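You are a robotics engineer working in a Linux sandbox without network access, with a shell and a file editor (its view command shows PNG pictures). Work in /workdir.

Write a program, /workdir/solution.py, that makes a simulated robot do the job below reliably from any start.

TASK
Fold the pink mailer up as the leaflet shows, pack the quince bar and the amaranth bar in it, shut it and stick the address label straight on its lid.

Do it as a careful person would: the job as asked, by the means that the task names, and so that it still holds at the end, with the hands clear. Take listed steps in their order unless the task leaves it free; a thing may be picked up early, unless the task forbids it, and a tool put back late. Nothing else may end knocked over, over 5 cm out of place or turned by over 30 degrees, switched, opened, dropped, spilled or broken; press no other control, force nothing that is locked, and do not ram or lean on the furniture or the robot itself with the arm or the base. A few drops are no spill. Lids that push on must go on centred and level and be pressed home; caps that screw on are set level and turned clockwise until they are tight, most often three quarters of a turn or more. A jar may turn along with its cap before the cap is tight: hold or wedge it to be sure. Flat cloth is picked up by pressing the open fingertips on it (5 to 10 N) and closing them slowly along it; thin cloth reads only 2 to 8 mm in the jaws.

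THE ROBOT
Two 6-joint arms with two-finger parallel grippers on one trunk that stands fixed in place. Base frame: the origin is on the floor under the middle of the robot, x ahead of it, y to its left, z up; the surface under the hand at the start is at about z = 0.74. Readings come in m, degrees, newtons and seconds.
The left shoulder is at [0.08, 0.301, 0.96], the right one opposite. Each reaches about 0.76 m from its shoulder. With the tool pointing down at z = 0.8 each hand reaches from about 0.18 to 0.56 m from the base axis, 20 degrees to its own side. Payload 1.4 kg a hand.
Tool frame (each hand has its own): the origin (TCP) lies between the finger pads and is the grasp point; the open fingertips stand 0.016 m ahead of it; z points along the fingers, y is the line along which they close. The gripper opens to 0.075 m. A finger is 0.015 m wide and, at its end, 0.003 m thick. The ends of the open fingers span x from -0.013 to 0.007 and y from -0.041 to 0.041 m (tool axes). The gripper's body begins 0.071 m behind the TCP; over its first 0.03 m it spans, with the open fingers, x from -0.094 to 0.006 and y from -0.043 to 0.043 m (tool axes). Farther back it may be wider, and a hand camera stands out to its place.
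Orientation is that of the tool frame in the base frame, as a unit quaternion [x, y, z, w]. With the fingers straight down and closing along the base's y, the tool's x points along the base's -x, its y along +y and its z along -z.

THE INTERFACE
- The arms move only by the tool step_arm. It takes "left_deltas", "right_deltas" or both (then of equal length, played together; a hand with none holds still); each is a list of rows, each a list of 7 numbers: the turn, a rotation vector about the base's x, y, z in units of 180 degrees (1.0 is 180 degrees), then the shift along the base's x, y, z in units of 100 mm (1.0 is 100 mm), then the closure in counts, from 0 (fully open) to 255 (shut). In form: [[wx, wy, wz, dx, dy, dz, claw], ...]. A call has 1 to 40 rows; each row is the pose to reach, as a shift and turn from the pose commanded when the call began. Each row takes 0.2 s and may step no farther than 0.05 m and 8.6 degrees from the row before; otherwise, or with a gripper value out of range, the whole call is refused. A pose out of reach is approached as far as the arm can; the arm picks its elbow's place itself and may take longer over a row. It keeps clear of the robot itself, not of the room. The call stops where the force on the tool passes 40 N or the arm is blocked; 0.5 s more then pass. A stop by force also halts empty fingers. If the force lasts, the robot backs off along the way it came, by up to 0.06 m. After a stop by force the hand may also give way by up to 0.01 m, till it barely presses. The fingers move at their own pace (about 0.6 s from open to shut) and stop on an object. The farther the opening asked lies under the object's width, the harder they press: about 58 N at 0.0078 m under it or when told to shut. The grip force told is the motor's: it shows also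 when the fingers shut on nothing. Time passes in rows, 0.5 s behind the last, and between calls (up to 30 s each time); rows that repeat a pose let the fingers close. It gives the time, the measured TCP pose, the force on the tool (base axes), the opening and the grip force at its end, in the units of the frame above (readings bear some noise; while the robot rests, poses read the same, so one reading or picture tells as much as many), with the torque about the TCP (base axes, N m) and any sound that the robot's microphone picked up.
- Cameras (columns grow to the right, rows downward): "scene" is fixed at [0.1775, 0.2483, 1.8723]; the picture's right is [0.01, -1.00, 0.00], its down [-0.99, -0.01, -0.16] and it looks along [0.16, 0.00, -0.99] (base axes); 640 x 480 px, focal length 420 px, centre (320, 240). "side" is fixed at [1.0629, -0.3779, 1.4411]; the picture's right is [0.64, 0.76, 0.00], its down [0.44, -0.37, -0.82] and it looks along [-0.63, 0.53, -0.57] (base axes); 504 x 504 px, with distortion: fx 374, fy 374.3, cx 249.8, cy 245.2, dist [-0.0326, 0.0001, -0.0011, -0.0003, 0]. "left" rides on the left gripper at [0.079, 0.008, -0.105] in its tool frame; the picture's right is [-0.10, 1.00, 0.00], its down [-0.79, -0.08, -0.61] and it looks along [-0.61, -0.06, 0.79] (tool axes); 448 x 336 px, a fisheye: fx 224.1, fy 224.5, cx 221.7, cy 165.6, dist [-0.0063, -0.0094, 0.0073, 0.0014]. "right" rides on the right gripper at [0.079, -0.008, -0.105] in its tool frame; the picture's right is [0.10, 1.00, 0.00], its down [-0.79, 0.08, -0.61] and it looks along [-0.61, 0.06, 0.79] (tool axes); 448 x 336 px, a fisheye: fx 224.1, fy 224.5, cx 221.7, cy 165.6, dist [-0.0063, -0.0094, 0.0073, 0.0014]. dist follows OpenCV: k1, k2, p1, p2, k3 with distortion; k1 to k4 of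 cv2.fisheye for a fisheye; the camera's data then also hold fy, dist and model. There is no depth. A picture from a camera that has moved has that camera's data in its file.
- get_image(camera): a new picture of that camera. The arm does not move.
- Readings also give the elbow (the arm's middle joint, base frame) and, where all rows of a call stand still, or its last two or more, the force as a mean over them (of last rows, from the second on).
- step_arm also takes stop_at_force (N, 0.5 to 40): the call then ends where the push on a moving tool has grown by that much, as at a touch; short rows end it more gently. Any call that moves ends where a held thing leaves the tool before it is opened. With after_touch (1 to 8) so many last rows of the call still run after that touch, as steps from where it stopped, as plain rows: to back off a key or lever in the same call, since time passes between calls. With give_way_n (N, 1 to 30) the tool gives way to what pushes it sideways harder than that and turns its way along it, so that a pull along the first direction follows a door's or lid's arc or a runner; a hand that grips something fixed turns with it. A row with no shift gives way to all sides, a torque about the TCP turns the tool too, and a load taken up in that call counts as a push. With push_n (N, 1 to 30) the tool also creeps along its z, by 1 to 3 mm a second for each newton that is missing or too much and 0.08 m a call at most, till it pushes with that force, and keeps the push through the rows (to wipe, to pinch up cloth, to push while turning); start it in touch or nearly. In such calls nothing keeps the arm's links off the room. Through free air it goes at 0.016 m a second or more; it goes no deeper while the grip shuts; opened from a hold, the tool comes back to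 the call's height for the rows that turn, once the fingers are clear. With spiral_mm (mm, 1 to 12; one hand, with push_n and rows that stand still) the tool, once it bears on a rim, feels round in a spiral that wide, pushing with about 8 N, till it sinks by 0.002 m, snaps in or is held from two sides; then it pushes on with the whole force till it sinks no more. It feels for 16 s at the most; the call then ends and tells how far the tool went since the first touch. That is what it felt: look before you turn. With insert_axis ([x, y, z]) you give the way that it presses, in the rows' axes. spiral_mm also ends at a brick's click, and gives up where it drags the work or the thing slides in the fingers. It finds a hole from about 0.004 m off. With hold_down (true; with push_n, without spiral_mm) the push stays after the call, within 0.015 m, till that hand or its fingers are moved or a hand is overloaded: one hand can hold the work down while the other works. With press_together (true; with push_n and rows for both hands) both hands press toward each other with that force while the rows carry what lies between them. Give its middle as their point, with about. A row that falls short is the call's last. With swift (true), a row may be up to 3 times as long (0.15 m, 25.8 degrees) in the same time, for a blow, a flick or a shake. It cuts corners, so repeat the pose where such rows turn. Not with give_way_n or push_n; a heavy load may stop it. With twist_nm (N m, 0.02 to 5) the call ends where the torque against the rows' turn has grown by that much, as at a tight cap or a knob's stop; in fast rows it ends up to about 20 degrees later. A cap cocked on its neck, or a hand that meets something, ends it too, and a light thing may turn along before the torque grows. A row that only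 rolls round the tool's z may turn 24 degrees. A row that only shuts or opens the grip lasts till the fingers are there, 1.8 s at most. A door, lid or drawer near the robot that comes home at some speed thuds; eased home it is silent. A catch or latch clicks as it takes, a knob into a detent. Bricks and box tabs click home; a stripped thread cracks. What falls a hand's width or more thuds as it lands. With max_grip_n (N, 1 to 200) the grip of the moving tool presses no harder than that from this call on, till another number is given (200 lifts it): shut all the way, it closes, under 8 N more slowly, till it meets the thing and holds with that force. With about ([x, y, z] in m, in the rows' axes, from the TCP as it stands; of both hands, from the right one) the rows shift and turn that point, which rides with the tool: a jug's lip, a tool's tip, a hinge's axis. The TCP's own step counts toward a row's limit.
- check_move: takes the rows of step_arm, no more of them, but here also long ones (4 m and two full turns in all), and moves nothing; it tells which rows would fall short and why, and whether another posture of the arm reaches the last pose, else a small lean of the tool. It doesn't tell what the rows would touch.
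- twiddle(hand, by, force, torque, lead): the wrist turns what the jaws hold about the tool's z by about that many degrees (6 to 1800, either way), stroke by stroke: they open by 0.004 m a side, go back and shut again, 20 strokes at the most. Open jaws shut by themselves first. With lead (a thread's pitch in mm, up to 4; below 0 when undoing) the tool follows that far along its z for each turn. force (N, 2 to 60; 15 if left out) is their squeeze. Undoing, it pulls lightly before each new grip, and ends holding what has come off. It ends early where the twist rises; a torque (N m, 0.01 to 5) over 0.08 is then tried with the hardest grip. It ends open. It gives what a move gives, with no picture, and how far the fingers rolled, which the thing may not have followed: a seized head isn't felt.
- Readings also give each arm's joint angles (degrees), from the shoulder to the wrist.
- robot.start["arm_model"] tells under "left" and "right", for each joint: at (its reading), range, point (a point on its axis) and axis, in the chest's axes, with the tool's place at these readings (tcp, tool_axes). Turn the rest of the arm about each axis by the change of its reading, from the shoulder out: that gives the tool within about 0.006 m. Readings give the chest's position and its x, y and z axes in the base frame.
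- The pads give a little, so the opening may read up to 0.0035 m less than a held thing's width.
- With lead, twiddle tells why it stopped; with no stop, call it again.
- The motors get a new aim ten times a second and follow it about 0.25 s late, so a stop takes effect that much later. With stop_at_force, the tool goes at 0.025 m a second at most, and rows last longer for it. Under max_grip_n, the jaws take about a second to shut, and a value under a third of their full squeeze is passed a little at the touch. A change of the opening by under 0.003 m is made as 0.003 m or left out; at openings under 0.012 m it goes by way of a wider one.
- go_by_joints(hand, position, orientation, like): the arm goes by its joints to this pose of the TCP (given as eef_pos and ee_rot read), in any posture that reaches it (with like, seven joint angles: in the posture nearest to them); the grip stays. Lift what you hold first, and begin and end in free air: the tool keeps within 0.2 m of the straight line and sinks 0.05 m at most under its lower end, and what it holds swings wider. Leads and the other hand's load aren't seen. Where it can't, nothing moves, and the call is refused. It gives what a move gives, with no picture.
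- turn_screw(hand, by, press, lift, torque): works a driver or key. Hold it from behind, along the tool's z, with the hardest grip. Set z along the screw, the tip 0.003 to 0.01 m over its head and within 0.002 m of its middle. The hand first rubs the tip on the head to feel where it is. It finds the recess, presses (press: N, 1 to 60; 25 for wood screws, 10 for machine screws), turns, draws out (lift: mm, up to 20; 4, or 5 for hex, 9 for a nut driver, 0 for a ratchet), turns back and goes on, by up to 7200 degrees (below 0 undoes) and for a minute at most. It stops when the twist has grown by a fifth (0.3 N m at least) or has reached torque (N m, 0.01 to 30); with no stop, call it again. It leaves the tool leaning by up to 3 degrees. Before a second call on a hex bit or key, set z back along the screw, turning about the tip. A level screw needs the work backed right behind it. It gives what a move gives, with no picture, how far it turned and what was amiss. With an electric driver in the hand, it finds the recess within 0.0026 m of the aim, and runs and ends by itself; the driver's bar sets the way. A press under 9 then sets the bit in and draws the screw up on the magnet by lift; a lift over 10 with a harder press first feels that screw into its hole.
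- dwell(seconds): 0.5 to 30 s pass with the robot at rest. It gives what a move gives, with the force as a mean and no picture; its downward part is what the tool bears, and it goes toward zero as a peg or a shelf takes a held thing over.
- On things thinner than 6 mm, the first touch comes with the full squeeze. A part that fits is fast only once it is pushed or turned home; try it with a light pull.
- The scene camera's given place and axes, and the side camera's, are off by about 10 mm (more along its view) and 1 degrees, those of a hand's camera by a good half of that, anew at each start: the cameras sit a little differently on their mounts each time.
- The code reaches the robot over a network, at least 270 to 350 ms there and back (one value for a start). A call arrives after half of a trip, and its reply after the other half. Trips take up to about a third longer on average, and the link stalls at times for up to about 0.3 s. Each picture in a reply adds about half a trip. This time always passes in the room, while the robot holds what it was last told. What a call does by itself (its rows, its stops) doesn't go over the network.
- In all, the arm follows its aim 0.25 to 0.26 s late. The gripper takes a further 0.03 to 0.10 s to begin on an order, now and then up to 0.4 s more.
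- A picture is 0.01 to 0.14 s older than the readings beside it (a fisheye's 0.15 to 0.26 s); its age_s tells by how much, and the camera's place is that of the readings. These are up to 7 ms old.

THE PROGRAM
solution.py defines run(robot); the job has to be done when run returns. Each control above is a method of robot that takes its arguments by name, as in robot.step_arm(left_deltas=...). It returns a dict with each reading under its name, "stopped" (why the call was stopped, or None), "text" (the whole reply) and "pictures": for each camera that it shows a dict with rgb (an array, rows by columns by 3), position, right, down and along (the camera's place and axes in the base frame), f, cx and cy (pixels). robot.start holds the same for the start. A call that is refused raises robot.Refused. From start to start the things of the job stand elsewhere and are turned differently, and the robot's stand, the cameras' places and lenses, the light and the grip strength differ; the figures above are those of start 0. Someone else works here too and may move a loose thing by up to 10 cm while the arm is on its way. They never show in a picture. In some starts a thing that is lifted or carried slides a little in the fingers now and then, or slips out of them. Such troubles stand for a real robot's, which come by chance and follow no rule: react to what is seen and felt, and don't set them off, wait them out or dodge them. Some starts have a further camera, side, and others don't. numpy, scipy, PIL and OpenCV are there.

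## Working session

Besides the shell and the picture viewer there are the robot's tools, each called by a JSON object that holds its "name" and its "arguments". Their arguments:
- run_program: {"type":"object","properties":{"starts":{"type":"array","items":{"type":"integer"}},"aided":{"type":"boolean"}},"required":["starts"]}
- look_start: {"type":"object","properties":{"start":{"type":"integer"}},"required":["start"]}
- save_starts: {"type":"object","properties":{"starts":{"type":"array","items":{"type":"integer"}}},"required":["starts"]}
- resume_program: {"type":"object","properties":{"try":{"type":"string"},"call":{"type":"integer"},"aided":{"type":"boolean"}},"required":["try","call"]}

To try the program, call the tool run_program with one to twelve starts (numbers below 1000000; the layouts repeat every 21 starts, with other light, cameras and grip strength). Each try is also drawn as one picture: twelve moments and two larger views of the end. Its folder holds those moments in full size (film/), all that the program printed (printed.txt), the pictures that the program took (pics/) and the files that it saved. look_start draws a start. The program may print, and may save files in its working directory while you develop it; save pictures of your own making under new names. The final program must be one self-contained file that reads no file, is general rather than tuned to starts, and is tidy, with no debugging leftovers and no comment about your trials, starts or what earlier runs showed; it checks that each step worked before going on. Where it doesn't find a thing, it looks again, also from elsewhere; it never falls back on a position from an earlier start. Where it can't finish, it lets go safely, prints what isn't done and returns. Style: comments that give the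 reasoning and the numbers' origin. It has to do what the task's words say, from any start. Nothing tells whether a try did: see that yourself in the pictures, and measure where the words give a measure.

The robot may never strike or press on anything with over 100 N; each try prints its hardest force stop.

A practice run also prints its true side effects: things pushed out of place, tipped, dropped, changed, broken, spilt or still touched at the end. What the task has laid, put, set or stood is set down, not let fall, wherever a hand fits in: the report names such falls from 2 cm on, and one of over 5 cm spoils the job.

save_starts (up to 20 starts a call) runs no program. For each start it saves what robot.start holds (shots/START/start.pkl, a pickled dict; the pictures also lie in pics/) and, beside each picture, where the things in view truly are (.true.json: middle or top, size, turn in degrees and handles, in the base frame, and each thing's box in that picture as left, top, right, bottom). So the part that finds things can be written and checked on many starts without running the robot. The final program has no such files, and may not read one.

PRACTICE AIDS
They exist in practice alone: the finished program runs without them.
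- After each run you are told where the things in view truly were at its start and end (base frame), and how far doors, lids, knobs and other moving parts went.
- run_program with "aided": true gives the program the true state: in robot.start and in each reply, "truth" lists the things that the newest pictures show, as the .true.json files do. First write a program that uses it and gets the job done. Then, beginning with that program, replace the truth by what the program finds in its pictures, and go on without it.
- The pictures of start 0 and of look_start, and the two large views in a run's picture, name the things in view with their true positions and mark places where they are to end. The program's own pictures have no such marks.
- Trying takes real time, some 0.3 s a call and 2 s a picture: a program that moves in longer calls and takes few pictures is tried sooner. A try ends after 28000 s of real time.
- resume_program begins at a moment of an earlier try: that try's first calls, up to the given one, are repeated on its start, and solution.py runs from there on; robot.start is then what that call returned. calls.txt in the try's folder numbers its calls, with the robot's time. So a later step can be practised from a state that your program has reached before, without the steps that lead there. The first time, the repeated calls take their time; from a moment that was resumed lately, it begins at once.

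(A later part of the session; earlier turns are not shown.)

```bash
cd /workdir; cat cfg.json; wc -l src/*.py; cat src/f_fold.py
```

```text
{"tries":3}
   183 src/a_geometry.py
    92 src/b_mailer.py
   266 src/c_vision.py
   254 src/d_arms.py
   387 src/e_job.py
   348 src/f_fold.py
   316 src/g_finish.py
  1846 total
    # ------------------------------------------------------------------ ways of touching the mailer

    def pad(self, x, y, z, axes, push=None):
        """With the jaws 60 mm apart, the lower finger's pad at (x, y) and its end z over the table.

        The pads grip card far better than the fingers' backs do, so a pad can lift a flap by its edge.
        """
        to_pad = -np.sign(axes[2, 1]) * axes[:, 1] * 0.03
        return Aim(self.at(x, y, z) + Z * (lowest(axes, 60) + to_pad[2]) - to_pad, axes, 60, push)

    def straddling(self, side, outward, back=30):
        """Tool axes with the jaws across a side wall, leaning back from the lid and out from the box."""
        return rotation(self.along(0, side) * outward) @ self.tilted(90, back, 270)

    def pin(self, hand, x, y, z=3):
        """Holds the mailer down with the shut fingertips: it is so light that it would slide or tip."""
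        self.go(hand, self.to(x, y, z), Aim(push=-17 * Z), speed=0.03)

    def against_wall(self, wall, x, radius, angles, force=4, axes=None, off=4.5):
        """Waypoints on the outside of the front or back wall as it turns through these angles."""
        out = 1 if wall == 'back' else -1
        return [self.to(x, out * (51.5 + radius * c + off * s), 1.5 + radius * s - off * c, axes,
                        push=self.along(0, -out * s, c) * force) for c, s in map(cos_sin, angles)]

    def overfold(self, hand, wall, x, radius):
        """Presses a wall on to about 150 degrees, where its ears meet the side flaps, and lets it set."""
        for angle, force in ((150, 8), (152, 12), (152, 16)):
            self.go(hand, *self.against_wall(wall, x, radius, [angle], force), speed=0.04)
            _, y, z = self.on_box(self.tip(hand))
            out = (y if wall == 'back' else -y) - 51.5
            if np.degrees(np.arctan2(z - 1.5, out) + np.arcsin(4.5 / np.hypot(out, z - 1.5))) > 151:
                break
        self.wait(7)

    def round_lid(self):
        """The left hand's way from its side to the open box, over the wing if the lid stands between."""
        axes = self.tilted(0, 12, 180)
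        way = [self.to(-150, 110, 200, axes), self.to(-140, -25, 195, axes)]
        return way if self.box['yaw'] > -65 else [self.to(-170, -30, 170, axes)]

    def pinch(self, hand, aim, thickness, push=ZERO):
        """Comes down over a wall with the jaws open and shuts them on it."""
        self.go(hand, aim, SHUT, STILL, Aim(push=push), speed=0.08)
        if abs(self.width(hand) - thickness) > 0.35 * thickness + 0.8:
            raise Trouble('the jaws have not closed on the wall')

    def carry(self, station):
        """Takes the open mailer by its front wall to a station, with a new grip where the wrist runs out."""
        station = self.on_table(station)
        for _ in range(5):
            if not self.off_station(station):
                return
            start = self.place()
            places = np.linspace(start, (*station[:2], start[2] + wrap(station[2] - start[2])), 16)
            options = []
            # The right hand has the first choice, as the standing lid is not in its way.
            for hand, tilt, camera in itertools.product((RIGHT, LEFT), (10, -10, 25, -25, 40), (0, 180)):
                # Leaning back by 3 degrees keeps the wrist off the tuck flap.
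                held = (np.array([0.02 * SIGN[hand], -0.0515, 0.048]),
                        rotation(3 * X) @ lean(90 + 90 * SIGN[hand], tilt, camera))
                way = list(itertools.takewhile(lambda pose: self.reachable(hand, *pose) and self.reachable(
                    hand, pose[0] + 0.07 * Z, pose[1], 4), (compose(standing(*place), held) for place in places)))
                options.append((len(way) / (1 if hand == RIGHT else 3), hand, way))
            _, hand, way = max(options, key=lambda option: option[0])
            if len(way) < 2:
                raise Trouble('the front wall is out of reach')
            (tip, axes), (last_tip, last_axes) = way[0], way[-1]
            entry = [Aim(tip + self.along(0.03 * SIGN[hand], -0.04, 0.06), axes, 44)]
            if hand == LEFT:
                entry = self.round_lid() + entry
            self.go(hand, *self.swing(hand, entry[0]), *entry[1:], Aim(tip - 0.035 * axes[:, 2]), speed=0.18)
            self.pinch(hand, Aim(tip), 2.5)
            self.go(hand, *(Aim(tip + 0.005 * Z, axes) for tip, axes in way), Aim(last_tip), speed=0.08)
            self.box.update(zip(PLACE, places[len(way) - 1]))
            self.go(hand, Aim(gap=36), STILL, Aim(last_tip - 0.035 * last_axes[:, 2]),
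                    Aim(last_tip + self.along(0.03 * SIGN[hand], -0.04, 0.06)),
                    *self.round_lid()[::-1] if hand == LEFT else [], speed=0.12)
            self.park()
            self.look()
        raise Trouble('the mailer does not come to its station')

    # ----------------------------------------------------------------- leaflet 2: front and back wall

    def start_folds(self):
        """Gets the front and the back wall off the table, so that a finger fits under them.

        Pushed end on by a pad, base and front wall rise as one strut about the back crease. With a
        finger under the raised front wall, pressing the base down again then breaks the front crease.
        """
        for _ in range(3):
            self.look({'base': (0, 17), 'front': (0, 22), 'back': (0, 17)})
            if self.box['front'] > 13 and self.box['back'] > 10:
                return
            pinning, pushing, inward = self.tilted(-75, 25, 180), self.tilted(90, 10, 180), self.along(0, 1)
            rest = CARD + lowest(pinning) * 1000
            self.move({LEFT: self.swing(LEFT, self.to(-25, 75, 100, pinning, 0)) + [self.to(-25, 75, rest + 8)],
                       RIGHT: self.swing(RIGHT, self.pad(-30, -130, 90, pushing)) + [self.pad(-30, -130, 6, pushing)]},
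                      speed=0.2)
            self.move({LEFT: [self.to(-25, 75, rest - 1), Aim(push=-17 * Z)],
                       RIGHT: [self.pad(-30, -130, 0, pushing), Aim(push=-9 * Z)]}, speed=0.012)
            # The front edge is 170 mm from the back crease; the pad is aimed 3 mm into it with 10 N.
            self.move({LEFT: [Aim(push=-17 * Z - 6 * inward)],
                       RIGHT: [self.pad(-30, -115.5, 0, pushing, 3 * inward - 9 * Z), Aim(push=10 * inward - 9 * Z),
                               Aim(push=10 * inward - 2 * Z), STILL]}, speed=0.03)
            # On the way up, the hand leans about the pad's normal to stay within the wrist's range.
            self.go(RIGHT, *(self.pad(-30, 51.5 - 167 * c, 167 * s, rotation(-18 * s * inward) @ pushing,
                                      10 * (inward * c - Z * s))
                             for c, s in map(cos_sin, (1, *range(4, 53, 4)))), speed=0.12)
            self.wait(2)
            self.move({LEFT: [Aim(push=-17 * Z)], RIGHT: [RELAX, self.shifted(RIGHT, -0.035 * inward)]}, speed=0.08)
            self.go(RIGHT, self.to(30, -132, 70), self.to(30, -130, 18, self.tilted(86, 40, 180), 0),
                    self.to(30, -88, 18))
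            self.go(LEFT, RELAX, self.shifted(LEFT, 0.08 * Z), self.to(45, 12, 85, self.tilted(-70, 25, 180)))
            self.pin(LEFT, 45, 12)
            self.go(RIGHT, *self.against_wall('front', 30, 50, span(25, 48)), speed=0.08)
            self.go(RIGHT, *self.against_wall('front', 30, 50, span(48, 20), 0), self.to(30, -128, 20),
                    self.to(30, -135, 110), speed=0.12)
            self.go(LEFT, RELAX, self.to(30, 30, 110), self.to(10, 150, 160), speed=0.15)
            self.park()
        raise Trouble('the walls do not come off the table')

    def raise_back(self):
        """Works a finger under the lid's far end and in toward the back crease, and folds that over."""
        for _ in range(3):
            self.look({'base': (0, 17), 'front': (22,), 'back': (17, 45, 80)})
            if self.box['back'] > 62:
                return
            self.move({RIGHT: self.swing(RIGHT, self.to(-40, -110, 135, self.tilted(80, 47, 170), 0))
                       + [self.to(-40, -62, 95), self.to(-40, -36, 14)],
                       LEFT: self.swing(LEFT, self.to(0, 320, 140, self.tilted(-55, 62, 205), 0))
                       + [self.to(0, 300, 28, self.tilted(-68, 66, 195))]}, speed=0.18)
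            self.pin(RIGHT, -40, -32, 5)
            self.go(LEFT, self.to(0, 250, 28), *(
                self.against_wall('back', 0, radius, [angle], 200 / radius)[0]
                for angle, radius in ((20, 205), (28, 195), (40, 160), (52, 135), (58, 95), (64, 52))))
            # The hand rears up as the lid comes over, to keep its body off the card.
            steeper = self.tilted(-76, 55, 192)
            self.go(LEFT, *self.against_wall('back', 0, 52, span(68, 85)),
                    *self.against_wall('back', 0, 52, [92], axes=steeper),
                    *self.against_wall('back', 0, 52, [100, *span(108, 135)], axes=self.tilted(-85, 42, 190)),
                    speed=0.08)
            self.overfold(LEFT, 'back', 0, 52)
            self.go(LEFT, *self.against_wall('back', 0, 52, span(135, 100), 0),
                    *self.against_wall('back', 0, 52, [80], 0, steeper), self.to(10, 130, 45), self.to(10, 160, 80))
            self.move({LEFT: [self.to(-20, 230, 150)],
                       RIGHT: [RELAX, self.to(-40, -45, 50), self.to(-20, -130, 120)]}, speed=0.15)
            self.park()
        raise Trouble('the back wall does not stand')

    def raise_front(self):
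        for _ in range(3):
            self.look({'front': (22, 50, 80), 'back': (80,)})
            if self.box['front'] > 62:
                return
            # The left hand comes over the standing lid to hold the base next to the back wall.
            over = [self.to(-80, 140, 255, self.tilted(-35, 30, 160), 0), self.to(-45, 5, 255),
                    self.to(-28, 0, 130, self.tilted(-40, 6, 180))]
            self.move({LEFT: self.swing(LEFT, over[0]) + over[1:] + [self.to(-28, 22, 14)],
                       RIGHT: self.swing(RIGHT, self.to(40, -130, 100, self.tilted(88, 41, 175), 0))
                       + [self.to(40, -127, 14)]}, speed=0.16)
            self.pin(LEFT, -28, 24)
            self.go(RIGHT, self.to(35, -100, 14), *self.against_wall('front', 35, 48, span(25, 133)), speed=0.08)
            self.overfold(RIGHT, 'front', 35, 48)
            self.go(RIGHT, *self.against_wall('front', 35, 48, span(133, 70), 0), self.to(35, -110, 50),
                    self.to(35, -130, 120))
            self.go(LEFT, RELAX, self.to(-28, 10, 100), over[2], over[1]._replace(axes=over[0].axes), over[0],
                    speed=0.15)
            self.park()
        raise Trouble('the front wall does not stand')

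    # -------------------------------------------------------------------------------- leaflet 3: ears

    def turn_in_ears(self, hand):
        """Folds this hand's two ears over and lets them set, while the other hand pins the base."""
        side, other = SIGN[hand], OTHER[hand]

        def against_ear(wall, angle, off=4.5, force=3):
            # Past 100 degrees, the ear's push leans its wall out again, to about 63 degrees.
            lean_out = self.box[wall] + (63 - self.box[wall]) * np.clip(angle / 40 - 2.5, 0, 1)
            ear = f'{hand} {wall} ear'
            origin, axes = panel_poses({**self.box, ear: angle, wall: lean_out})[ear]
            azimuth = 180 - 30 * np.clip(angle / 110, 0, 1)
            return Aim(origin + axes @ (side * 121, 72 if wall == 'back' else -72, -off) / 1000,
                       self.tilted(azimuth, 48, azimuth + 90, side), push=axes[:, 2] * force)

        def backed(aim, distance):
            return Aim(aim.tip - distance * aim.axes[:, 2], aim.axes)

        self.move({other: self.swing(other, self.to(-55 * side, -50, 130, self.straddling(-side, 8, 20), 0))
                   + [self.to(-38 * side, -14, 14)],
                   hand: self.swing(hand, self.to(170 * side, -92, 100, self.tilted(180, 48, 270, side), 0))},
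                  speed=0.2)
        self.pin(other, -36 * side, -12)
        for wall, farthest in (('front', 140), ('back', 154)):
            start, end = against_ear(wall, 0, 30, 0), against_ear(wall, 60, 10, 0)
            if wall == 'back':
                self.go(hand, self.to(190 * side, -20, 60), self.to(180 * side, 92, 60, start.axes), speed=0.15)
            self.go(hand, backed(start, 0.04), start, speed=0.15)
            self.go(hand, *(against_ear(wall, angle) for angle in span(0, farthest, 12)), speed=0.08)
            self.wait(5)
            self.go(hand, *(against_ear(wall, angle, force=0) for angle in span(farthest, 80, 15)),
                    Aim(end.tip), Aim(backed(end, 0.05).tip))
            self.box.update({f'{hand} {wall} ear': 88, wall: 68})

    def square_back(self, hand):
        """Sets the back wall upright again: leaning over 8 degrees, its ear blocks the side wall."""
        side = SIGN[hand]
        high, flat = self.tilted(180, 48, 270, side), self.tilted(180, 60, 270, side)
        # The finger comes in low, under the wing.
        self.go(hand, self.to(185 * side, 40, 75, high, 0), self.to(165 * side, 84, 40, flat),
                self.to(130 * side, 84, 26), self.to(78 * side, 84, 25), speed=0.15)
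        self.go(hand, *self.against_wall('back', 78 * side, 28, (65, 80, 94)), speed=0.05)
        self.go(hand, self.to(78 * side, 72, 25, push=ZERO), self.to(130 * side, 76, 26), self.to(165 * side, 84, 40),
                self.to(185 * side, 40, 85, high), speed=0.15)
        self.box['back'] = 86

    def square_front(self, hand):
        side = SIGN[hand]
        self.go(hand, self.to(185 * side, -20, 75), self.to(150 * side, -85, 60, self.tilted(176, 48, 268, side)),
                self.to(80 * side, -85, 38), speed=0.15)
        self.go(hand, *self.against_wall('front', 80 * side, 40, (70, 80, 94), 3, off=10), speed=0.05)
        self.go(hand, *self.against_wall('front', 80 * side, 40, [70], 0, off=10), self.to(80 * side, -85, 38),
                self.to(170 * side, -85, 75), speed=0.15)
        self.box['front'] = 86

    def fold_ears(self):
        self.look({'front': (78,), 'back': (78,)})
        self.carry(FOR_SIDES)
        self.turn_in_ears(RIGHT)
        self.go(LEFT, RELAX, self.to(-55, -50, 130), speed=0.15)
        self.turn_in_ears(LEFT)
        self.square_back(LEFT)
        self.square_front(LEFT)
        self.move({LEFT: [self.to(-190, -70, 130)],
                   RIGHT: [RELAX, self.to(55, -50, 130), self.to(190, -50, 140)]}, speed=0.15)
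        self.park()
        self.look()
        for hand, side in SIGN.items():
            # From over the side flap, an ear that has not turned in stands out against the table.
            ears = {f'{hand} {wall} ear': (0, 88) for wall in ('front', 'back')}
            self.look_closely(hand, self.to(100 * side, -20, 150, self.tilted(170, 10, 0, side), 0), ears)
            if min(self.box[ear] for ear in ears) < 25:
                raise Trouble(f'a {hand} ear has not stayed folded')
            self.box.update(dict.fromkeys(ears, 88))

    # ------------------------------------------------------------------- leaflet 4 and 5: side walls

    def lift_side_flap(self, hand):
        """Breaks the flap's creases with a pad on its edge, so that its end stays off the table."""
        side, other = SIGN[hand], OTHER[hand]
        axes = self.straddling(side, 6, 15)

        def edge(x, z, inward=0, down=0):
            return self.pad(side * x, -30, z, axes, self.along(-side * inward, 0, -down))

        # Pushed end on with 6 N, the 68 mm inner wall rises about the double crease at x = 160.
        holding = self.aim[other].push
        self.go(hand, *self.swing(hand, edge(240, 90)), edge(240, 6), speed=0.2)
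        self.go(hand, edge(240, 0), edge(240, 0, 0, 5), speed=0.012)
        self.move({hand: [edge(228, 0, 3, 5), edge(228, 0, 6, 5), edge(228, 0, 6, 2), STILL],
                   other: [Aim(push=holding + self.along(3 * side, 0))]}, speed=0.03)
        arc = ((3, 6), (10, 6), (17, 5), (25, 4), (35, 4), (45, 3), (55, 3), (64, 3))
        self.go(hand, *(edge(*(68 * np.array(cos_sin(angle)) + (160, 0)), *force * np.array(cos_sin(angle)))
                        for angle, force in arc), speed=0.05)
        self.wait(4)
        self.move({hand: [edge(238, 55)], other: [Aim(push=holding)]})
        # The pad then gets under the raised end and pushes on, which breaks the crease at the base too.
        self.go(hand, edge(240, 5), speed=0.15)
        self.go(hand, *(edge(x, z, 2) for x, z in (
            (222, 5), (212, 13), (200, 29), (188, 48), (160, 72), (130, 90), (95, 100))), speed=0.06)
        self.wait(3)
        self.go(hand, edge(140, 90), edge(215, 80), edge(225, 125), speed=0.12)

    def roll_side(self, hand):
        """The outer finger stands the wall up, and the inner one rolls the inner wall over the ears."""
        side = SIGN[hand]

        def inner_finger(x, z, outward, gap, inward=0, down=0):
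            c, s = cos_sin(outward)
            return self.to(side * (x + gap / 2 * c), -14, z - gap / 2 * s, self.straddling(side, outward), gap,
                           self.along(-side * inward, 0, -down))

        def on_inner_wall(angle, radius, outward, gap):
            c, s = cos_sin(angle)           # over the horizontal, about the wall's top at (86, 69)
            return inner_finger(86 - radius * c + 3 * s, 69 + radius * s + 3 * c, outward, gap, 4 * s, 4 * c)

        self.go(hand, inner_finger(228, 120, 36, 0), inner_finger(220, 54, 36, 0), inner_finger(185, 48, 48, 0),
                speed=0.12)
        self.go(hand, *(inner_finger(*step, 1) for step in (
            (165, 52, 48, 0), (150, 64, 48, 15), (132, 76, 48, 35), (110, 82, 50, 50), (85, 84, 50, 50))), speed=0.06)
        self.go(hand, inner_finger(62, 84, 50, 52, 3, 1), on_inner_wall(20, 42, 45, 68), speed=0.06)
        for steps in (((0, 42, 32, 58), (-15, 42, 24, 52), (-30, 42, 15, 46)), ((-45, 42, 8, 38), (-58, 44, 0, 32))):
            self.go(hand, *(on_inner_wall(*step) for step in steps), speed=0.06)

    def seat_side(self, hand):
        """Squeezes the double wall flat and drags its tab down into the slot; tells whether it clicked."""
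        side = SIGN[hand]
        self.heard = ''
        self.go(hand, self.to(77 * side, -8, 30, self.straddling(side, 0), 34, ZERO), self.to(77 * side, -8, 16),
                speed=0.05)
        for grip in (12, 18):
            # A hard squeeze low down takes the tab over the floor; three plies of card read 8.5 mm.
            self.go(hand, self.to(84 * side, -8, 17, gap=0), STILL, STILL, speed=0.03, max_grip_n=200)
            if not 6 < self.width(hand) < 12:
                break
            self.go(hand, Aim(gap=22), STILL, self.to(83 * side, -8, 28), speed=0.03)
            self.go(hand, self.to(84 * side, -8, 28, gap=0), STILL, STILL, STILL, max_grip_n=grip)
            with suppress(Trouble):         # a tab that is not yet over its slot stands firm on the floor
                self.go(hand, self.to(84 * side, -8, 20, push=-12 * Z), STILL, speed=0.008, stop_at_force=30)
            self.go(hand, self.to(84 * side, -8, 22, gap=22, push=ZERO), speed=0.05, max_grip_n=200)
            if 'click' in self.heard:
                break
        self.go(hand, Aim(gap=28, push=ZERO), self.to(85 * side, -40, 90), max_grip_n=200)
        if 'click' not in self.heard:
            return False
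        # The tab clicks 8 degrees short of square; a press on the wall's top takes it all the way down.
        self.go(hand, self.to(84 * side, -6, 84, gap=0), STILL)
        self.go(hand, self.to(83 * side, -4, 72), Aim(push=-13 * Z), STILL, RELAX, self.to(85 * side, -10, 92), speed=0.03)
        return True

    def fold_side(self, hand):
        side, other = SIGN[hand], OTHER[hand]
        self.look({f'{hand} outer': (0, 30, 60), f'{hand} top': (0, 40), f'{hand} inner': (0, 40)})
        self.carry(FOR_SIDES)
        # A fingertip on the base would not withstand the side pushes; a pinch of the front wall does.
        self.go(other, *self.swing(other, self.to(-60 * side, -62, 125, self.tilted(0, 46, 180, side), 44)),
                self.to(-38 * side, -54, 85), speed=0.2)
        self.pinch(other, self.to(-38 * side, -52, 50), 2.5, -12 * Z)
        for attempt in range(4):
            if attempt:
                self.go(hand, self.to(190 * side, -30, 115), speed=0.12)
                self.square_back(hand)
                self.go(hand, self.to(215 * side, 0, 115), speed=0.12)
            if attempt % 2 == 0:
                self.lift_side_flap(hand)
            self.roll_side(hand)
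            if self.seat_side(hand):
                break
        else:
            raise Trouble(f'the tab of the {hand} wall does not click home')
        self.box.update({f'{hand} {name}': 90 for name in ('outer', 'top', 'inner', 'front ear', 'back ear')},
                        front=89, back=89)
        self.go(hand, self.to(130 * side, -40, 130), self.to(190 * side, -35, 140, self.straddling(side, 15, 15)),
                speed=0.15)
        self.go(other, RELAX, Aim(gap=36), STILL, self.to(-38 * side, -54, 85), self.to(-90 * side, -62, 125),
                self.to(-180 * side, -50, 140, self.tilted(0, 20, 180, side)), speed=0.15)
        self.park()
```

```bash
cd /workdir; cat src/g_finish.py; cat dry2.py | head -80
```

```text
    # ------------------------------------------------------------------------------------- packing

    def pack(self, name):
        """Lays a bar along the box, in its middle: the wings and the tuck flap need the room around."""
        floor = CARD + sum(BARS[other][0] for other in self.packed)
        self.look({'lid': (0,)})
        bar = self.find_bar(name)
        x, y, _ = self.on_box(np.array([bar.x, bar.y, TABLE]))
        if abs(x) < 65 and abs(y) < 45:     # it is in already
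            return self.packed.append(name)
        if not self.lies_aside(bar, 0.3):   # it has slipped from the fingers, or was moved
            self.carry(OUT_OF_THE_WAY)
            self.set_aside(name)
        self.carry(FOR_PACKING)
        self.take_bar(name, self.set_aside(name, 0.3), True)
        way = self.round_lid() + [self.to(-40, -15, 110), self.to(0, -6, 90), self.to(0, -3, floor + 26)]
        # The bar is kept low for as long as may be, so that it has not far to fall.
        self.go(LEFT, self.shifted(LEFT, 0.032 * Z), speed=0.06)
        self.go(LEFT, self.to(-160, 140, 38, way[0].axes), *way, speed=0.12)
        self.go(LEFT, self.to(0, -3, floor + 6), speed=0.02)
        # At 54 mm the fingers are just off the bar, and still clear of the walls.
        self.go(LEFT, Aim(gap=54), STILL, *way[:-3:-1], STILL, speed=0.15, max_grip_n=200)
        seen = self.picture(LEFT).find_bar(name, self.at(0, 0), 0.05, floor)
        self.go(LEFT, *way[-3::-1], speed=0.18)
        self.park()
        if seen.score < 0.3:
            raise Trouble(f'the {name} is not in the mailer')
        self.packed.append(name)

    # -------------------------------------------------------------------------- leaflet 6 and 7: lid

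    def turn_in_wing(self, hand):
        """Folds a wing over, with the second finger behind the lid, while the other hand holds the box."""
        side, other = SIGN[hand], OTHER[hand]
        # The fingers widen at 43 degrees: leaning back by that much, they do not bend a folded wing out again.
        holding, axes = self.straddling(side, 0, 43), self.tilted(180, 60, 0, side)
        grip = self.to(-85 * side, -22, 55, holding)
        above = [self.to(-100 * side, -36, 125, holding, 40), self.to(-85 * side, -26, 84)]
        lid_back = lid_outside(np.clip(self.box['lid'], -5, 15), 50)[0][0]

        def against_wing(angle, force=0):
            radius, (c, s) = np.interp(angle, (110, 150), (44, 50)), cos_sin(angle)
            x, y = 77 + radius * c + 2 * s, lid_back - 2 - radius * s + 3 * c
            gap = max(lid_back - 0.5 - y, 0)        # the rear finger stays at the lid's back
            return self.to(side * x, y + gap / 2, 120, axes, gap, self.along(-side * s, -c) * force)

        self.move({other: self.swing(other, above[0]) + above[1:],
                   hand: self.swing(hand, self.to(185 * side, 20, 135, axes, 0))}, speed=0.2)
        self.pinch(other, grip, 8.6, -5 * Z)
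        self.go(hand, self.to(175 * side, 72, 125), self.to(121 * side, 72, 120), speed=0.15)
        # Until the wing lies between the jaws, the wrist bears the push, and gives by some 20 mm.
        for angles, force in ((span(0, 60, 10), 6), (span(70, 110, 10), 3), (span(118, 154), 0)):
            self.go(hand, *(against_wing(angle, force) for angle in angles), speed=0.04)
        self.wait(7)
        self.go(hand, *map(against_wing, span(154, 70, 12)), self.to(185 * side, 20, 135), speed=0.08)
        self.go(other, RELAX, Aim(gap=40), STILL, *above[::-1], self.to(-200 * side, -50, 140), speed=0.12)
        self.park()

    def fold_wing(self, hand):
        wing = f'{hand} wing'
        for _ in range(4):
            self.look({'lid': (0, 12)})
            self.carry(FOR_LID)
            # From the front, a wing that is short of square stands out against the table.
            self.look_closely(hand, self.to(70 * SIGN[hand], -40, 190, self.tilted(90, 22, 270), OPEN),
                              {wing: (0, 40, 70, 90)})
            if self.box[wing] > 80:
                self.box[wing] = 90
                return
            self.turn_in_wing(hand)
        raise Trouble(f'the {wing} does not stay folded')

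    def across(self, y, z, roll, force=0, gap=0):
        """The left fingertips at (y, z) on the lid's way, leaning `roll` degrees off it, pushing to the back."""
        axes = rotation(self.along(roll, 0)) @ self.tilted(0, 30, 180)
        return self.to(28, y, z, axes, gap, self.along(0, force))

    def over_lid(self, aim):
        """The left hand's way in to an aim: from its own side, over the lid and its flap."""
        _, y, z = self.on_box(aim.tip)
        return [self.to(-150, y, z + 30, aim.axes, aim.gap), self.to(0, y, z + 30), aim]

    def crease_lid(self, lid, tuck):
        """A push on the tuck flap shuts the lid, and then bends the flap down over the front wall."""
        def on_tuck(lid, tuck, roll, off=4.5):
            return self.across(*lid_outside(lid, 44, tuck, off)[0], roll)

        self.box['tuck'] = 28
        way = self.over_lid(on_tuck(lid, tuck, 0, 30))
        self.go(LEFT, *self.swing(LEFT, way[0]), *way[1:], speed=0.18)
        self.go(LEFT, *(on_tuck(angle, tuck, 0) for angle in span(lid, 70)), on_tuck(84, tuck + 5, 15),
                on_tuck(90, 25, 30), speed=0.07)
        # The flap meets the wall at about 50 degrees.
        self.go(LEFT, on_tuck(90, 44, 35)._replace(push=self.along(0, 3, -3)), STILL, speed=0.04)
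        self.wait(5)
        self.go(LEFT, on_tuck(90, 25, 30), on_tuck(70, 25, 15), on_tuck(45, 25, 0, 15), self.to(-150, -80, 205), speed=0.1)

    def crease_tuck(self, lid, tuck):
        """Pushes the flap's edge toward the lid's hinge: folded to 130 degrees, it comes to rest at 77."""
        def on_edge(lid, tuck, force=0, beyond=0):
            # The edge lies 15 mm up the finger's tapering back, which the roll keeps square to the push.
            roll = np.interp(tuck, (30, 135), (8, 28))
            c, s = cos_sin(roll)
            y, z = lid_outside(lid, 61, tuck, 0)[0]
            return self.across(y + 15 * s - 10 * c + beyond, z - 15 * c - 10 * s, roll, force)

        way = self.over_lid(on_edge(lid, tuck, 0, -20))
        self.go(LEFT, *self.swing(LEFT, way[0]), *way[1:], speed=0.18)
        # A level start meets the edge at the right height, even if the hand is 10 mm short of it.
        self.go(LEFT, on_edge(lid, tuck, 3, 12), speed=0.03)
        for fold in span(tuck + 35, 132, 20):
            self.go(LEFT, on_edge(35, fold, 4), speed=0.03)
        self.wait(7)
        self.go(LEFT, on_edge(38, 105), on_edge(40, 75, 0, -15), speed=0.06)
        self.go(LEFT, self.shifted(LEFT, 0.06 * Z), self.to(-150, -80, 205), speed=0.15)

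    def tuck_in(self, lid, tuck):
        """Pinched over its crease to 108 degrees or more, the flap's edge comes down inside the box."""
        def fingers_at(front, rear, force=0):
            y, z = rear - front
            return self.across(*(front + rear) / 2, np.degrees(np.arctan2(z, y)), force, np.hypot(y, z))

        def on_both(lid, tuck, force, off=1.5, radius=42):
            # The rear finger leaves the lid 7 mm of room to rise, so that the edge passes over the front wall.
            return fingers_at(lid_outside(lid, radius, tuck, off)[0],
                              lid_outside(lid, 99.5 - radius, off=off + 7)[0], force)

        near = on_both(lid, tuck, 0, 17.5, 26)
        way = self.over_lid(near._replace(tip=near.tip - 0.045 * near.axes[:, 2]))
        self.go(LEFT, *self.swing(LEFT, way[0]), *way[1:], speed=0.18)
        self.go(LEFT, near, on_both(lid, tuck, 0, 5.5, 38), speed=0.06)
        for step in ((lid - 2, tuck + 18, 3), (38, 127, 4), (50, 127, 3), (63, 122, 2)):
            self.go(LEFT, on_both(*step), speed=0.03)
        self.go(LEFT, fingers_at(np.array([-62, 77]), lid_outside(64, 60, off=1.5)[0]),
                fingers_at(np.array([-72, 62]), lid_outside(80, 60, off=1.5)[0]), speed=0.03)
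        self.go(LEFT, self.shifted(LEFT, 0.07 * Z), speed=0.05)

    def press_lid(self):
        """Only the flap's friction keeps the lid shut, so its crease is given time to set."""
        self.go(LEFT, *self.swing(LEFT, self.to(0, -28, 140, self.tilted(0, 15, 180), 0)), speed=0.15)
        self.go(LEFT, self.to(0, -30, 95), self.to(0, -30, LID_TOP), speed=0.03)
        self.go(LEFT, Aim(push=-14 * Z), STILL)
        self.wait(12)
        self.go(LEFT, self.to(0, -30, 82, push=ZERO), speed=0.02)
        self.go(LEFT, self.to(0, -30, 140), self.to(-110, -30, 170))

    def shut_lid(self):
        """Creases the lid and its tuck flap and steers the flap in, each as far as a look shows it is needed."""
        def guesses():
            return {'lid': (0, 20, 38, 55, 76)} | ({'tuck': (0, 25, 55, 88)} if 'tuck' in self.box else {})

        self.look(guesses())
        pushed = False
        for _ in range(8):
            # From above, a lid that has sprung up looks much like a shut one; from the side it does not.
            view = self.raised(RIGHT, self.to(190, 10, 130, self.tilted(180, 30, 270), 0), ZERO)
            self.go(RIGHT, *self.swing(RIGHT, view), STILL, speed=0.18)
            _, side_view = self.look(guesses(), ('scene', RIGHT))
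            lid, tuck = self.box['lid'], self.box.get('tuck', 0)
            # A shut lid hides behind the far wall and reads 87 degrees; one that is ajar reads 81 at the most.
            if lid > 68 and fit_mailer([side_view], {**self.box, 'lid': 76, 'tuck': 92}, (*PLACE, 'lid'))['lid'] > 84:
                self.box.update(lid=90, tuck=90)
                return self.park()
            if pushed and lid < 28:         # the lid has not yielded: a wing catches on the top of its wall
                self.park()
                for hand in HANDS:
                    self.turn_in_wing(hand)
                pushed = False
                continue
            pushed = True
            # The right hand holds the box down by its right wall's top, leaning out of the wing's way.
            self.go(RIGHT, self.to(130, -20, 115, self.straddling(1, 32, 25)), self.to(100, 0, 80),
                    self.to(83.5, 0, 80), speed=0.12)
            self.go(RIGHT, self.to(83, 0, 73), Aim(push=-17 * Z), speed=0.02)
            if lid > 68:
                self.press_lid()
            elif lid < 28 or tuck < 16:
                self.crease_lid(lid, tuck)
            elif tuck < 62:
                self.crease_tuck(lid, tuck)
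            else:
                self.tuck_in(lid, tuck)
                self.press_lid()
            self.go(RIGHT, RELAX, self.to(130, 0, 115))
            self.park(LEFT)
        raise Trouble('the lid does not stay shut')

    # ------------------------------------------------------------------------------ leaflet 8: label

    @staticmethod
    def label_aim(label, pitch, camera_side, bend, gap, shift=ZERO):
        """The lower finger 12 mm under the label's free end, with that end bent up by `bend` degrees.

        The end stands out 24 mm over the feeder's peel bar, and bends there.
        """
        into = toward(label.yaw)
        axes = lean(label.yaw, 90 - pitch, label.yaw + 90 * camera_side)
        upward = into * cos_sin(pitch)[1] + Z * cos_sin(pitch)[0]
        end = -16 * into + 24 * (Z * cos_sin(bend)[1] - into * cos_sin(bend)[0])
        return Aim(np.array([label.x, label.y, FEEDER_TOP]) + (end + 12 * axes[:, 2] + gap / 2 * upward + shift) / 1000,
                   axes, gap)

    def label_grip(self, label):
        """The side for the camera and the flattest pitch of the fingers that the arm allows."""
        behind = -22 * toward(label.yaw)
        for camera_side, pitch in itertools.product((-1, 1), range(40, 81, 5)):
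            if all(self.reachable(RIGHT, *self.label_aim(label, pitch, camera_side, 0, 52, behind + up * Z)[:2], 5)
                   for up in (-6, 30, 70)):
                return pitch, camera_side
        raise Trouble('the label lies out of reach')

    def turn_box(self):
        """Turns the shut box some 25 degrees to the left, with a push at the front wall's right end."""
        axes = self.tilted(120, 25, 300)
        self.go(RIGHT, *self.swing(RIGHT, self.to(75, -80, 110, axes, 0)), self.to(75, -72, 25), speed=0.2)
        self.go(RIGHT, self.to(77, -50, 25), self.to(86, -8, 25), self.to(95, -30, 25), self.to(110, -50, 110), speed=0.05)
        self.park()
        self.box['yaw'] += 22
        self.look()

    def peel_label(self, label):
        """Takes the label by its free end."""
        for _ in range(4):
            pitch, camera_side = self.label_grip(label)
            # Off to the side, the camera sees the whole label past the fingers.
            view = self.label_aim(label, pitch, camera_side, 0, 52, 55 * Z - 22 * toward(label.yaw))
            aside = view._replace(tip=view.tip - 0.035 * view.axes[:, 0])
            self.go(RIGHT, *self.swing(RIGHT, aside if self.reachable(RIGHT, *aside[:2], 2) else view), STILL, speed=0.2)
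            seen = self.picture(RIGHT).find_label(label, 0.13, 30)
            if seen.score < 0.6:
                raise Trouble('the label is no longer where it was')
            settled = np.hypot(seen.x - label.x, seen.y - label.y) < 0.015 and abs(wrap(seen.yaw - label.yaw)) < 5
            label = seen
            if settled:
                break

        def aim(bend, gap, shift=ZERO):
            return self.label_aim(label, pitch, camera_side, bend, gap, shift)

        behind = -22 * toward(label.yaw)
        self.go(RIGHT, aim(0, 52, behind + 45 * Z), aim(0, 52, behind - 6 * Z), speed=0.12)
        self.go(RIGHT, aim(0, 52, -6 * Z), STILL, speed=0.04)
        # The pad lifts the end without sliding on its glue, and stays put while the upper finger closes.
        self.held_label = camera_side
        with suppress(Trouble):             # the glue has the finger by now, so a stop is no reason to let go
            self.go(RIGHT, *(aim(bend, 52) for bend in span(0, 0.7 * pitch, 12)), STILL,
                    *(aim(0.7 * pitch, gap) for gap in (40, 28, 16, 8, 0)), speed=0.03)
        self.go(RIGHT, aim(0.7 * pitch, 0), STILL, STILL, speed=0.03)
        back = -0.03 * self.aim[RIGHT].axes[:, 2]
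        self.go(RIGHT, self.shifted(RIGHT, back), self.shifted(RIGHT, 1.5 * back + 0.09 * Z), STILL, speed=0.04)
        if self.picture(RIGHT).find_label(label, 0.02, 10).score > 0.75:
            self.held_label = None
            raise Trouble('the label has stayed on the feeder')

    def press_label(self, y):
        self.go(LEFT, RELAX, self.shifted(LEFT, 0.015 * Z), self.to(17, y, LID_TOP + 15), self.to(17, y, LID_TOP + 5))
        self.go(LEFT, self.to(17, y, LID_TOP), Aim(push=-6 * Z), STILL, speed=0.02)

    def lay_label(self):
        """Lays the label across the lid, 17 mm right of its middle as the leaflet shows, and presses it on."""
        axes = self.tilted(90, 45, 90 + 90 * self.held_label)

        def laying(slope, up=0):
            # The far end comes down at y = 40. The free 53 mm then sink flat; 15 mm stay along the fingers.
            c, s = cos_sin(slope)
            return self.to(17, 40 - 53.3 * c - 10.4, LID_TOP + 53.3 * s + 10.4 + up, axes, 0)

        self.move({RIGHT: self.swing(RIGHT, laying(45, 45)),
                   LEFT: self.swing(LEFT, self.to(-110, 65, 160, self.tilted(-30, 38, 150), 0))}, speed=0.15)
        self.go(RIGHT, laying(45, 12), STILL)
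        self.go(RIGHT, *map(laying, span(45, 0)), STILL, speed=0.03)
        # The left hand holds the label down while the right one draws its finger off the glue.
        self.go(LEFT, self.to(7, 32, LID_TOP + 20))
        self.press_label(24)
        self.go(RIGHT, self.shifted(RIGHT, 0.002 * Z, gap=14), STILL, self.shifted(RIGHT, self.along(0, -0.03, 0.001)),
                speed=0.03)
        self.go(RIGHT, self.to(57, -75, 130), self.to(150, -60, 150))
        for y in (0, -18, -32, 34):
            self.press_label(y)
        self.go(LEFT, RELAX, self.shifted(LEFT, 0.03 * Z), self.to(-110, 0, 170), speed=0.12)
        self.park()

    def stick_label(self):
        for _ in range(3):
            top, = self.look()
            stuck = top.find_stuck_label((*self.at(17, 0)[:2], self.box['yaw'] + 90))
            if stuck.score > 0.5:
                askew = abs(wrap(stuck.yaw - self.box['yaw'] - 90))
                if askew > 8:
                    print(f'The label sticks {askew:.0f} degrees askew.')
                return
            if self.held_label is None or top.find_label(self.label, 0.15, 45).score > 0.78:
                self.find_label()
                if self.label_grip(self.label)[1] > 0 and self.box['yaw'] < -66:
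                    self.turn_box()         # with its camera on the left, the wrist cannot roll far enough
                self.peel_label(self.label)
            self.lay_label()
        raise Trouble('the label is not on the lid')


def run(robot):
    job = Job(robot)
    steps = [('find the blank', job.survey), ('set the bars aside', job.clear_table),
             ('bring the blank within reach', job.bring_blank), ('start the folds', job.start_folds),
             ('raise the back wall', job.raise_back), ('raise the front wall', job.raise_front),
             ('fold the ears', job.fold_ears)]
    steps += [(f'fold the {hand} side wall', partial(job.fold_side, hand)) for hand in HANDS]
    steps += [(f'pack the {name}', partial(job.pack, name)) for name in BARS]
    steps += [(f'fold the {hand} wing', partial(job.fold_wing, hand)) for hand in (RIGHT, LEFT)]
    steps += [('shut the lid', job.shut_lid), ('stick the label on', job.stick_label),
              ('check that the lid has stayed shut', job.shut_lid)]
    for number, (name, step) in enumerate(steps):
        if not job.attempt(name, step):
            print('Not done: ' + '; '.join(name for name, _ in steps[number:]))
            return
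    print('The mailer is folded, packed, shut and labelled.')
"""offline run of main.py with an ideal robot and ideal vision: joint margins, hand gaps, panel gaps, feeder/bar gaps"""
import sys,json,inspect; sys.path.insert(0,'/workdir')
import numpy as np, main as M, shape as S, kin
from main import *
def truth(k):
    T=json.load(open(f'/workdir/shots/{k}/pics/000_scene.true.json')); T=T if isinstance(T,list) else T.get('things',T); return {t['name']:t for t in T}
LAB=[(np.array(t['centre']),t['yaw']+90) for t in (truth(k)['address label'] for k in range(21))]
def boxgap(P,c,a,xr,yr,top):
    q=(P-[c[0],c[1],0])@rotation(Z*a); d=np.c_[np.maximum(np.maximum(xr[0]-q[:,0],q[:,0]-xr[1]),0),np.maximum(abs(q[:,1])-yr,0),np.maximum(q[:,2]-top,0)]
    return np.linalg.norm(d,axis=1).min()*1000
OLD={**{f'{h} {n}':o+h[0].upper() for h in HANDS for n,o in (('outer','outer'),('top','top'),('inner','inner'),('front ear','fear'),('back ear','bear'),('wing','wing'))}}
class Fake:
    class Refused(Exception): pass
    def __init__(s):
        s.pose={h:(shoulder(h)+[.25,0,0],lean(0,0,180)) for h in HANDS}; s.claw={h:0 for h in HANDS}; s.start=s.reply(); s.t=0; s.thick=2.5; s.bars=True; s.feed=range(21); s.quiet=False
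    def reply(s):
        d=dict(stopped=None,text='',heard='click')
        for h in HANDS: d.update({h+'_eef_pos':s.pose[h][0],h+'_ee_rot':Rotation.from_matrix(s.pose[h][1]).as_quat(),h+'_width':max(getattr(s,'thick',0)/1000,.075*(1-s.claw[h]/255))})
        return d
    def dwell(s,seconds): s.t+=seconds; return s.reply()
    def step_arm(s,**kw):
        st=[f for f in inspect.stack(0) if f.filename.endswith('main.py') and f.function not in ('move','go')]; fn=[f.function for f in st]
        s.thick=st[0].frame.f_locals['thickness'] if fn[0]=='pinch' else 45 if fn[0]=='take_bar' else 8.5 if fn[0]=='seat_side' else 0
        p0=dict(s.pose); rows={h:kw[h+'_deltas'] for h in HANDS if h+'_deltas' in kw}; n=len(list(rows.values())[0]); s.t+=n*.2+.9; W={}
        def note(key,v,lim,k):
            if v<lim and v<W.get(key,(1e9,))[0]: W[key]=(round(v),k)
        for k in range(n):
            for h,r in rows.items():
                r=np.array(r[k]); new=(p0[h][0]+r[3:6]/10,rotation(r[:3]*180)@p0[h][1]); d=np.linalg.norm(apart(new,s.pose[h]).reshape(2,3),axis=1); assert d[0]<50 and d[1]<8.6,(d,fn); s.pose[h]=new; s.claw[h]=r[6]
                note(h[0]+' margin',kin.margin(h,*new),4,k); note(h[0]+' elbow',joints(h,new[0]+new[1]@TIP,new[1])[2],48,k)
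            if (k%2==0 or k==n-1) and all(kin.ik(h,*s.pose[h]) is not None for h in HANDS):
                C={h:np.concatenate([S.hand_points(*s.pose[h],.075*(1-s.claw[h]/255))[::3],S.arm_points(h,*s.pose[h])[::3]]) for h in HANDS}
                note('hands',S.gap(*C.values()),27,k)
                for h in rows:
                    c=C[h]; lo=c[c[:,2]<.925]
                    if len(lo): note(h[0]+' slab',lo[:,0].min()*1000,172,k)
                    far=c[np.linalg.norm(c-s.pose[h][0],axis=1)>.065]; note(h[0]+' table',(far[:,2].min()-TABLE)*1000,8,k)
                    if s.job.box and fn[0] in ('park','carry','pack','calibrate','search') or s.job.box and s.job.box.get('back',0)>60 and fn[0] not in ('raise_back',):
                        G=S.panel_gaps(c if fn[0] in ('park','calibrate','look_closely') else far,{OLD.get(a,a):b for a,b in s.job.box.items()}); m=min(G,key=G.get); note(h[0]+' '+m,G[m],15 if fn[0] in ('park','look_closely') else 4,k)
                    lo=c[c[:,2]<.84]
                    if len(lo) and 'peel_label' not in fn:
                        g=[min(boxgap(lo,*LAB[i],(-.04,.04),.028,.816),boxgap(lo,*LAB[i],(-.016,.104),.06,.816)) for i in s.feed]; note(h[0]+f' feeder',min(g),12,(k,s.feed[int(np.argmin(g))]))
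                        if s.bars and not {'take_bar','set_aside','pack'}&set(fn): note(h[0]+' bars',min(boxgap(lo,p,10,(-.043,.043),.023,.76) for p in ((.53,.44),(.41,.44),(.35,.44))),12,k)
        if W and not s.quiet: print(' ',f'{fn[0]}:{st[0].lineno}',*(fn[1:2] if fn[0]=='park' else []),W,n)
        s.W=getattr(s,'W',[])+[(fn[0],W)]*bool(W)
        return s.reply()
M.fit_mailer=lambda *a: {'lid':87 if not j.lids else 81}
class Pic:
    def __init__(s,j=None): s.j=j
    def find_stuck_label(s,near): s.j.stuck=not getattr(s.j,'stuck',True); s.j.held_label=None; return Found(*near,s.j.stuck)
    def find_bar(s,name,near,*a): return Found(near[0],near[1],getattr(near,'yaw',0),1)
    def find_label(s,near,reach,turn): return Found(*near[:3],1 if reach>.05 else 0)
class Dry(Job):
    def __init__(s,r):
        super().__init__(r); r.job=s; s.calibration.errors={h:np.zeros(19) for h in HANDS}; [s.take_up(h,75) for h in HANDS]; s.table=np.float32([[[250,-600]],[[250,560]],[[900,560]],[[900,-600]]]); s.next={}; s.lids=[(0,0),(54,26),(43,77),(30,70),(77,98),(90,90)]
    def look(s,guesses=None,*k):
        f=inspect.stack(0)[1]; seq={'start_folds':dict(front=22,back=17),'raise_back':dict(back=80),'raise_front':dict(front=80)}
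        if f.function in seq and s.next.get(f.function): s.box.update(seq[f.function])
        elif f.function=='start_folds': s.box.update(front=0,back=0)
        elif f.function=='shut_lid' and k: s.box.update(zip(('lid','tuck'),s.lids.pop(0)))
        elif f.function=='look_closely' and 'wing' in list(guesses)[0]: w,=guesses; s.box['lid']=0; s.box[w]=90*s.next.get(w,0); s.next[w]=1
        s.next[f.function]=1; return (0,0) if k else (Pic(s),)
    def picture(s,c): return Pic()
    def find_bar(s,name): return Found(*BAR_PLACES[4*(name[0]=="q")],0,1)
    def search(s,*a): return s.label
if __name__=='__main__':
    r=Fake(); j=Dry(r); j.park(); j.box=dict(zip(PLACE,np.add(FOR_WALLS,[float(a) for a in sys.argv[1:4]] or 0)))
    for st in (j.start_folds,j.raise_back,j.raise_front,j.fold_ears,*(partial(j.fold_side,h) for h in HANDS),lambda:(print('out'),j.carry(OUT_OF_THE_WAY),print('back')),*(partial(j.pack,n) for n in BARS),*(partial(j.fold_wing,h) for h in (RIGHT,LEFT)),j.shut_lid): st()
    for k in (2,1):
        j.label=Found(*LAB[k][0][:2],LAB[k][1],1); r.feed=[k]; j.stick_label()
    print('time',r.t)
```

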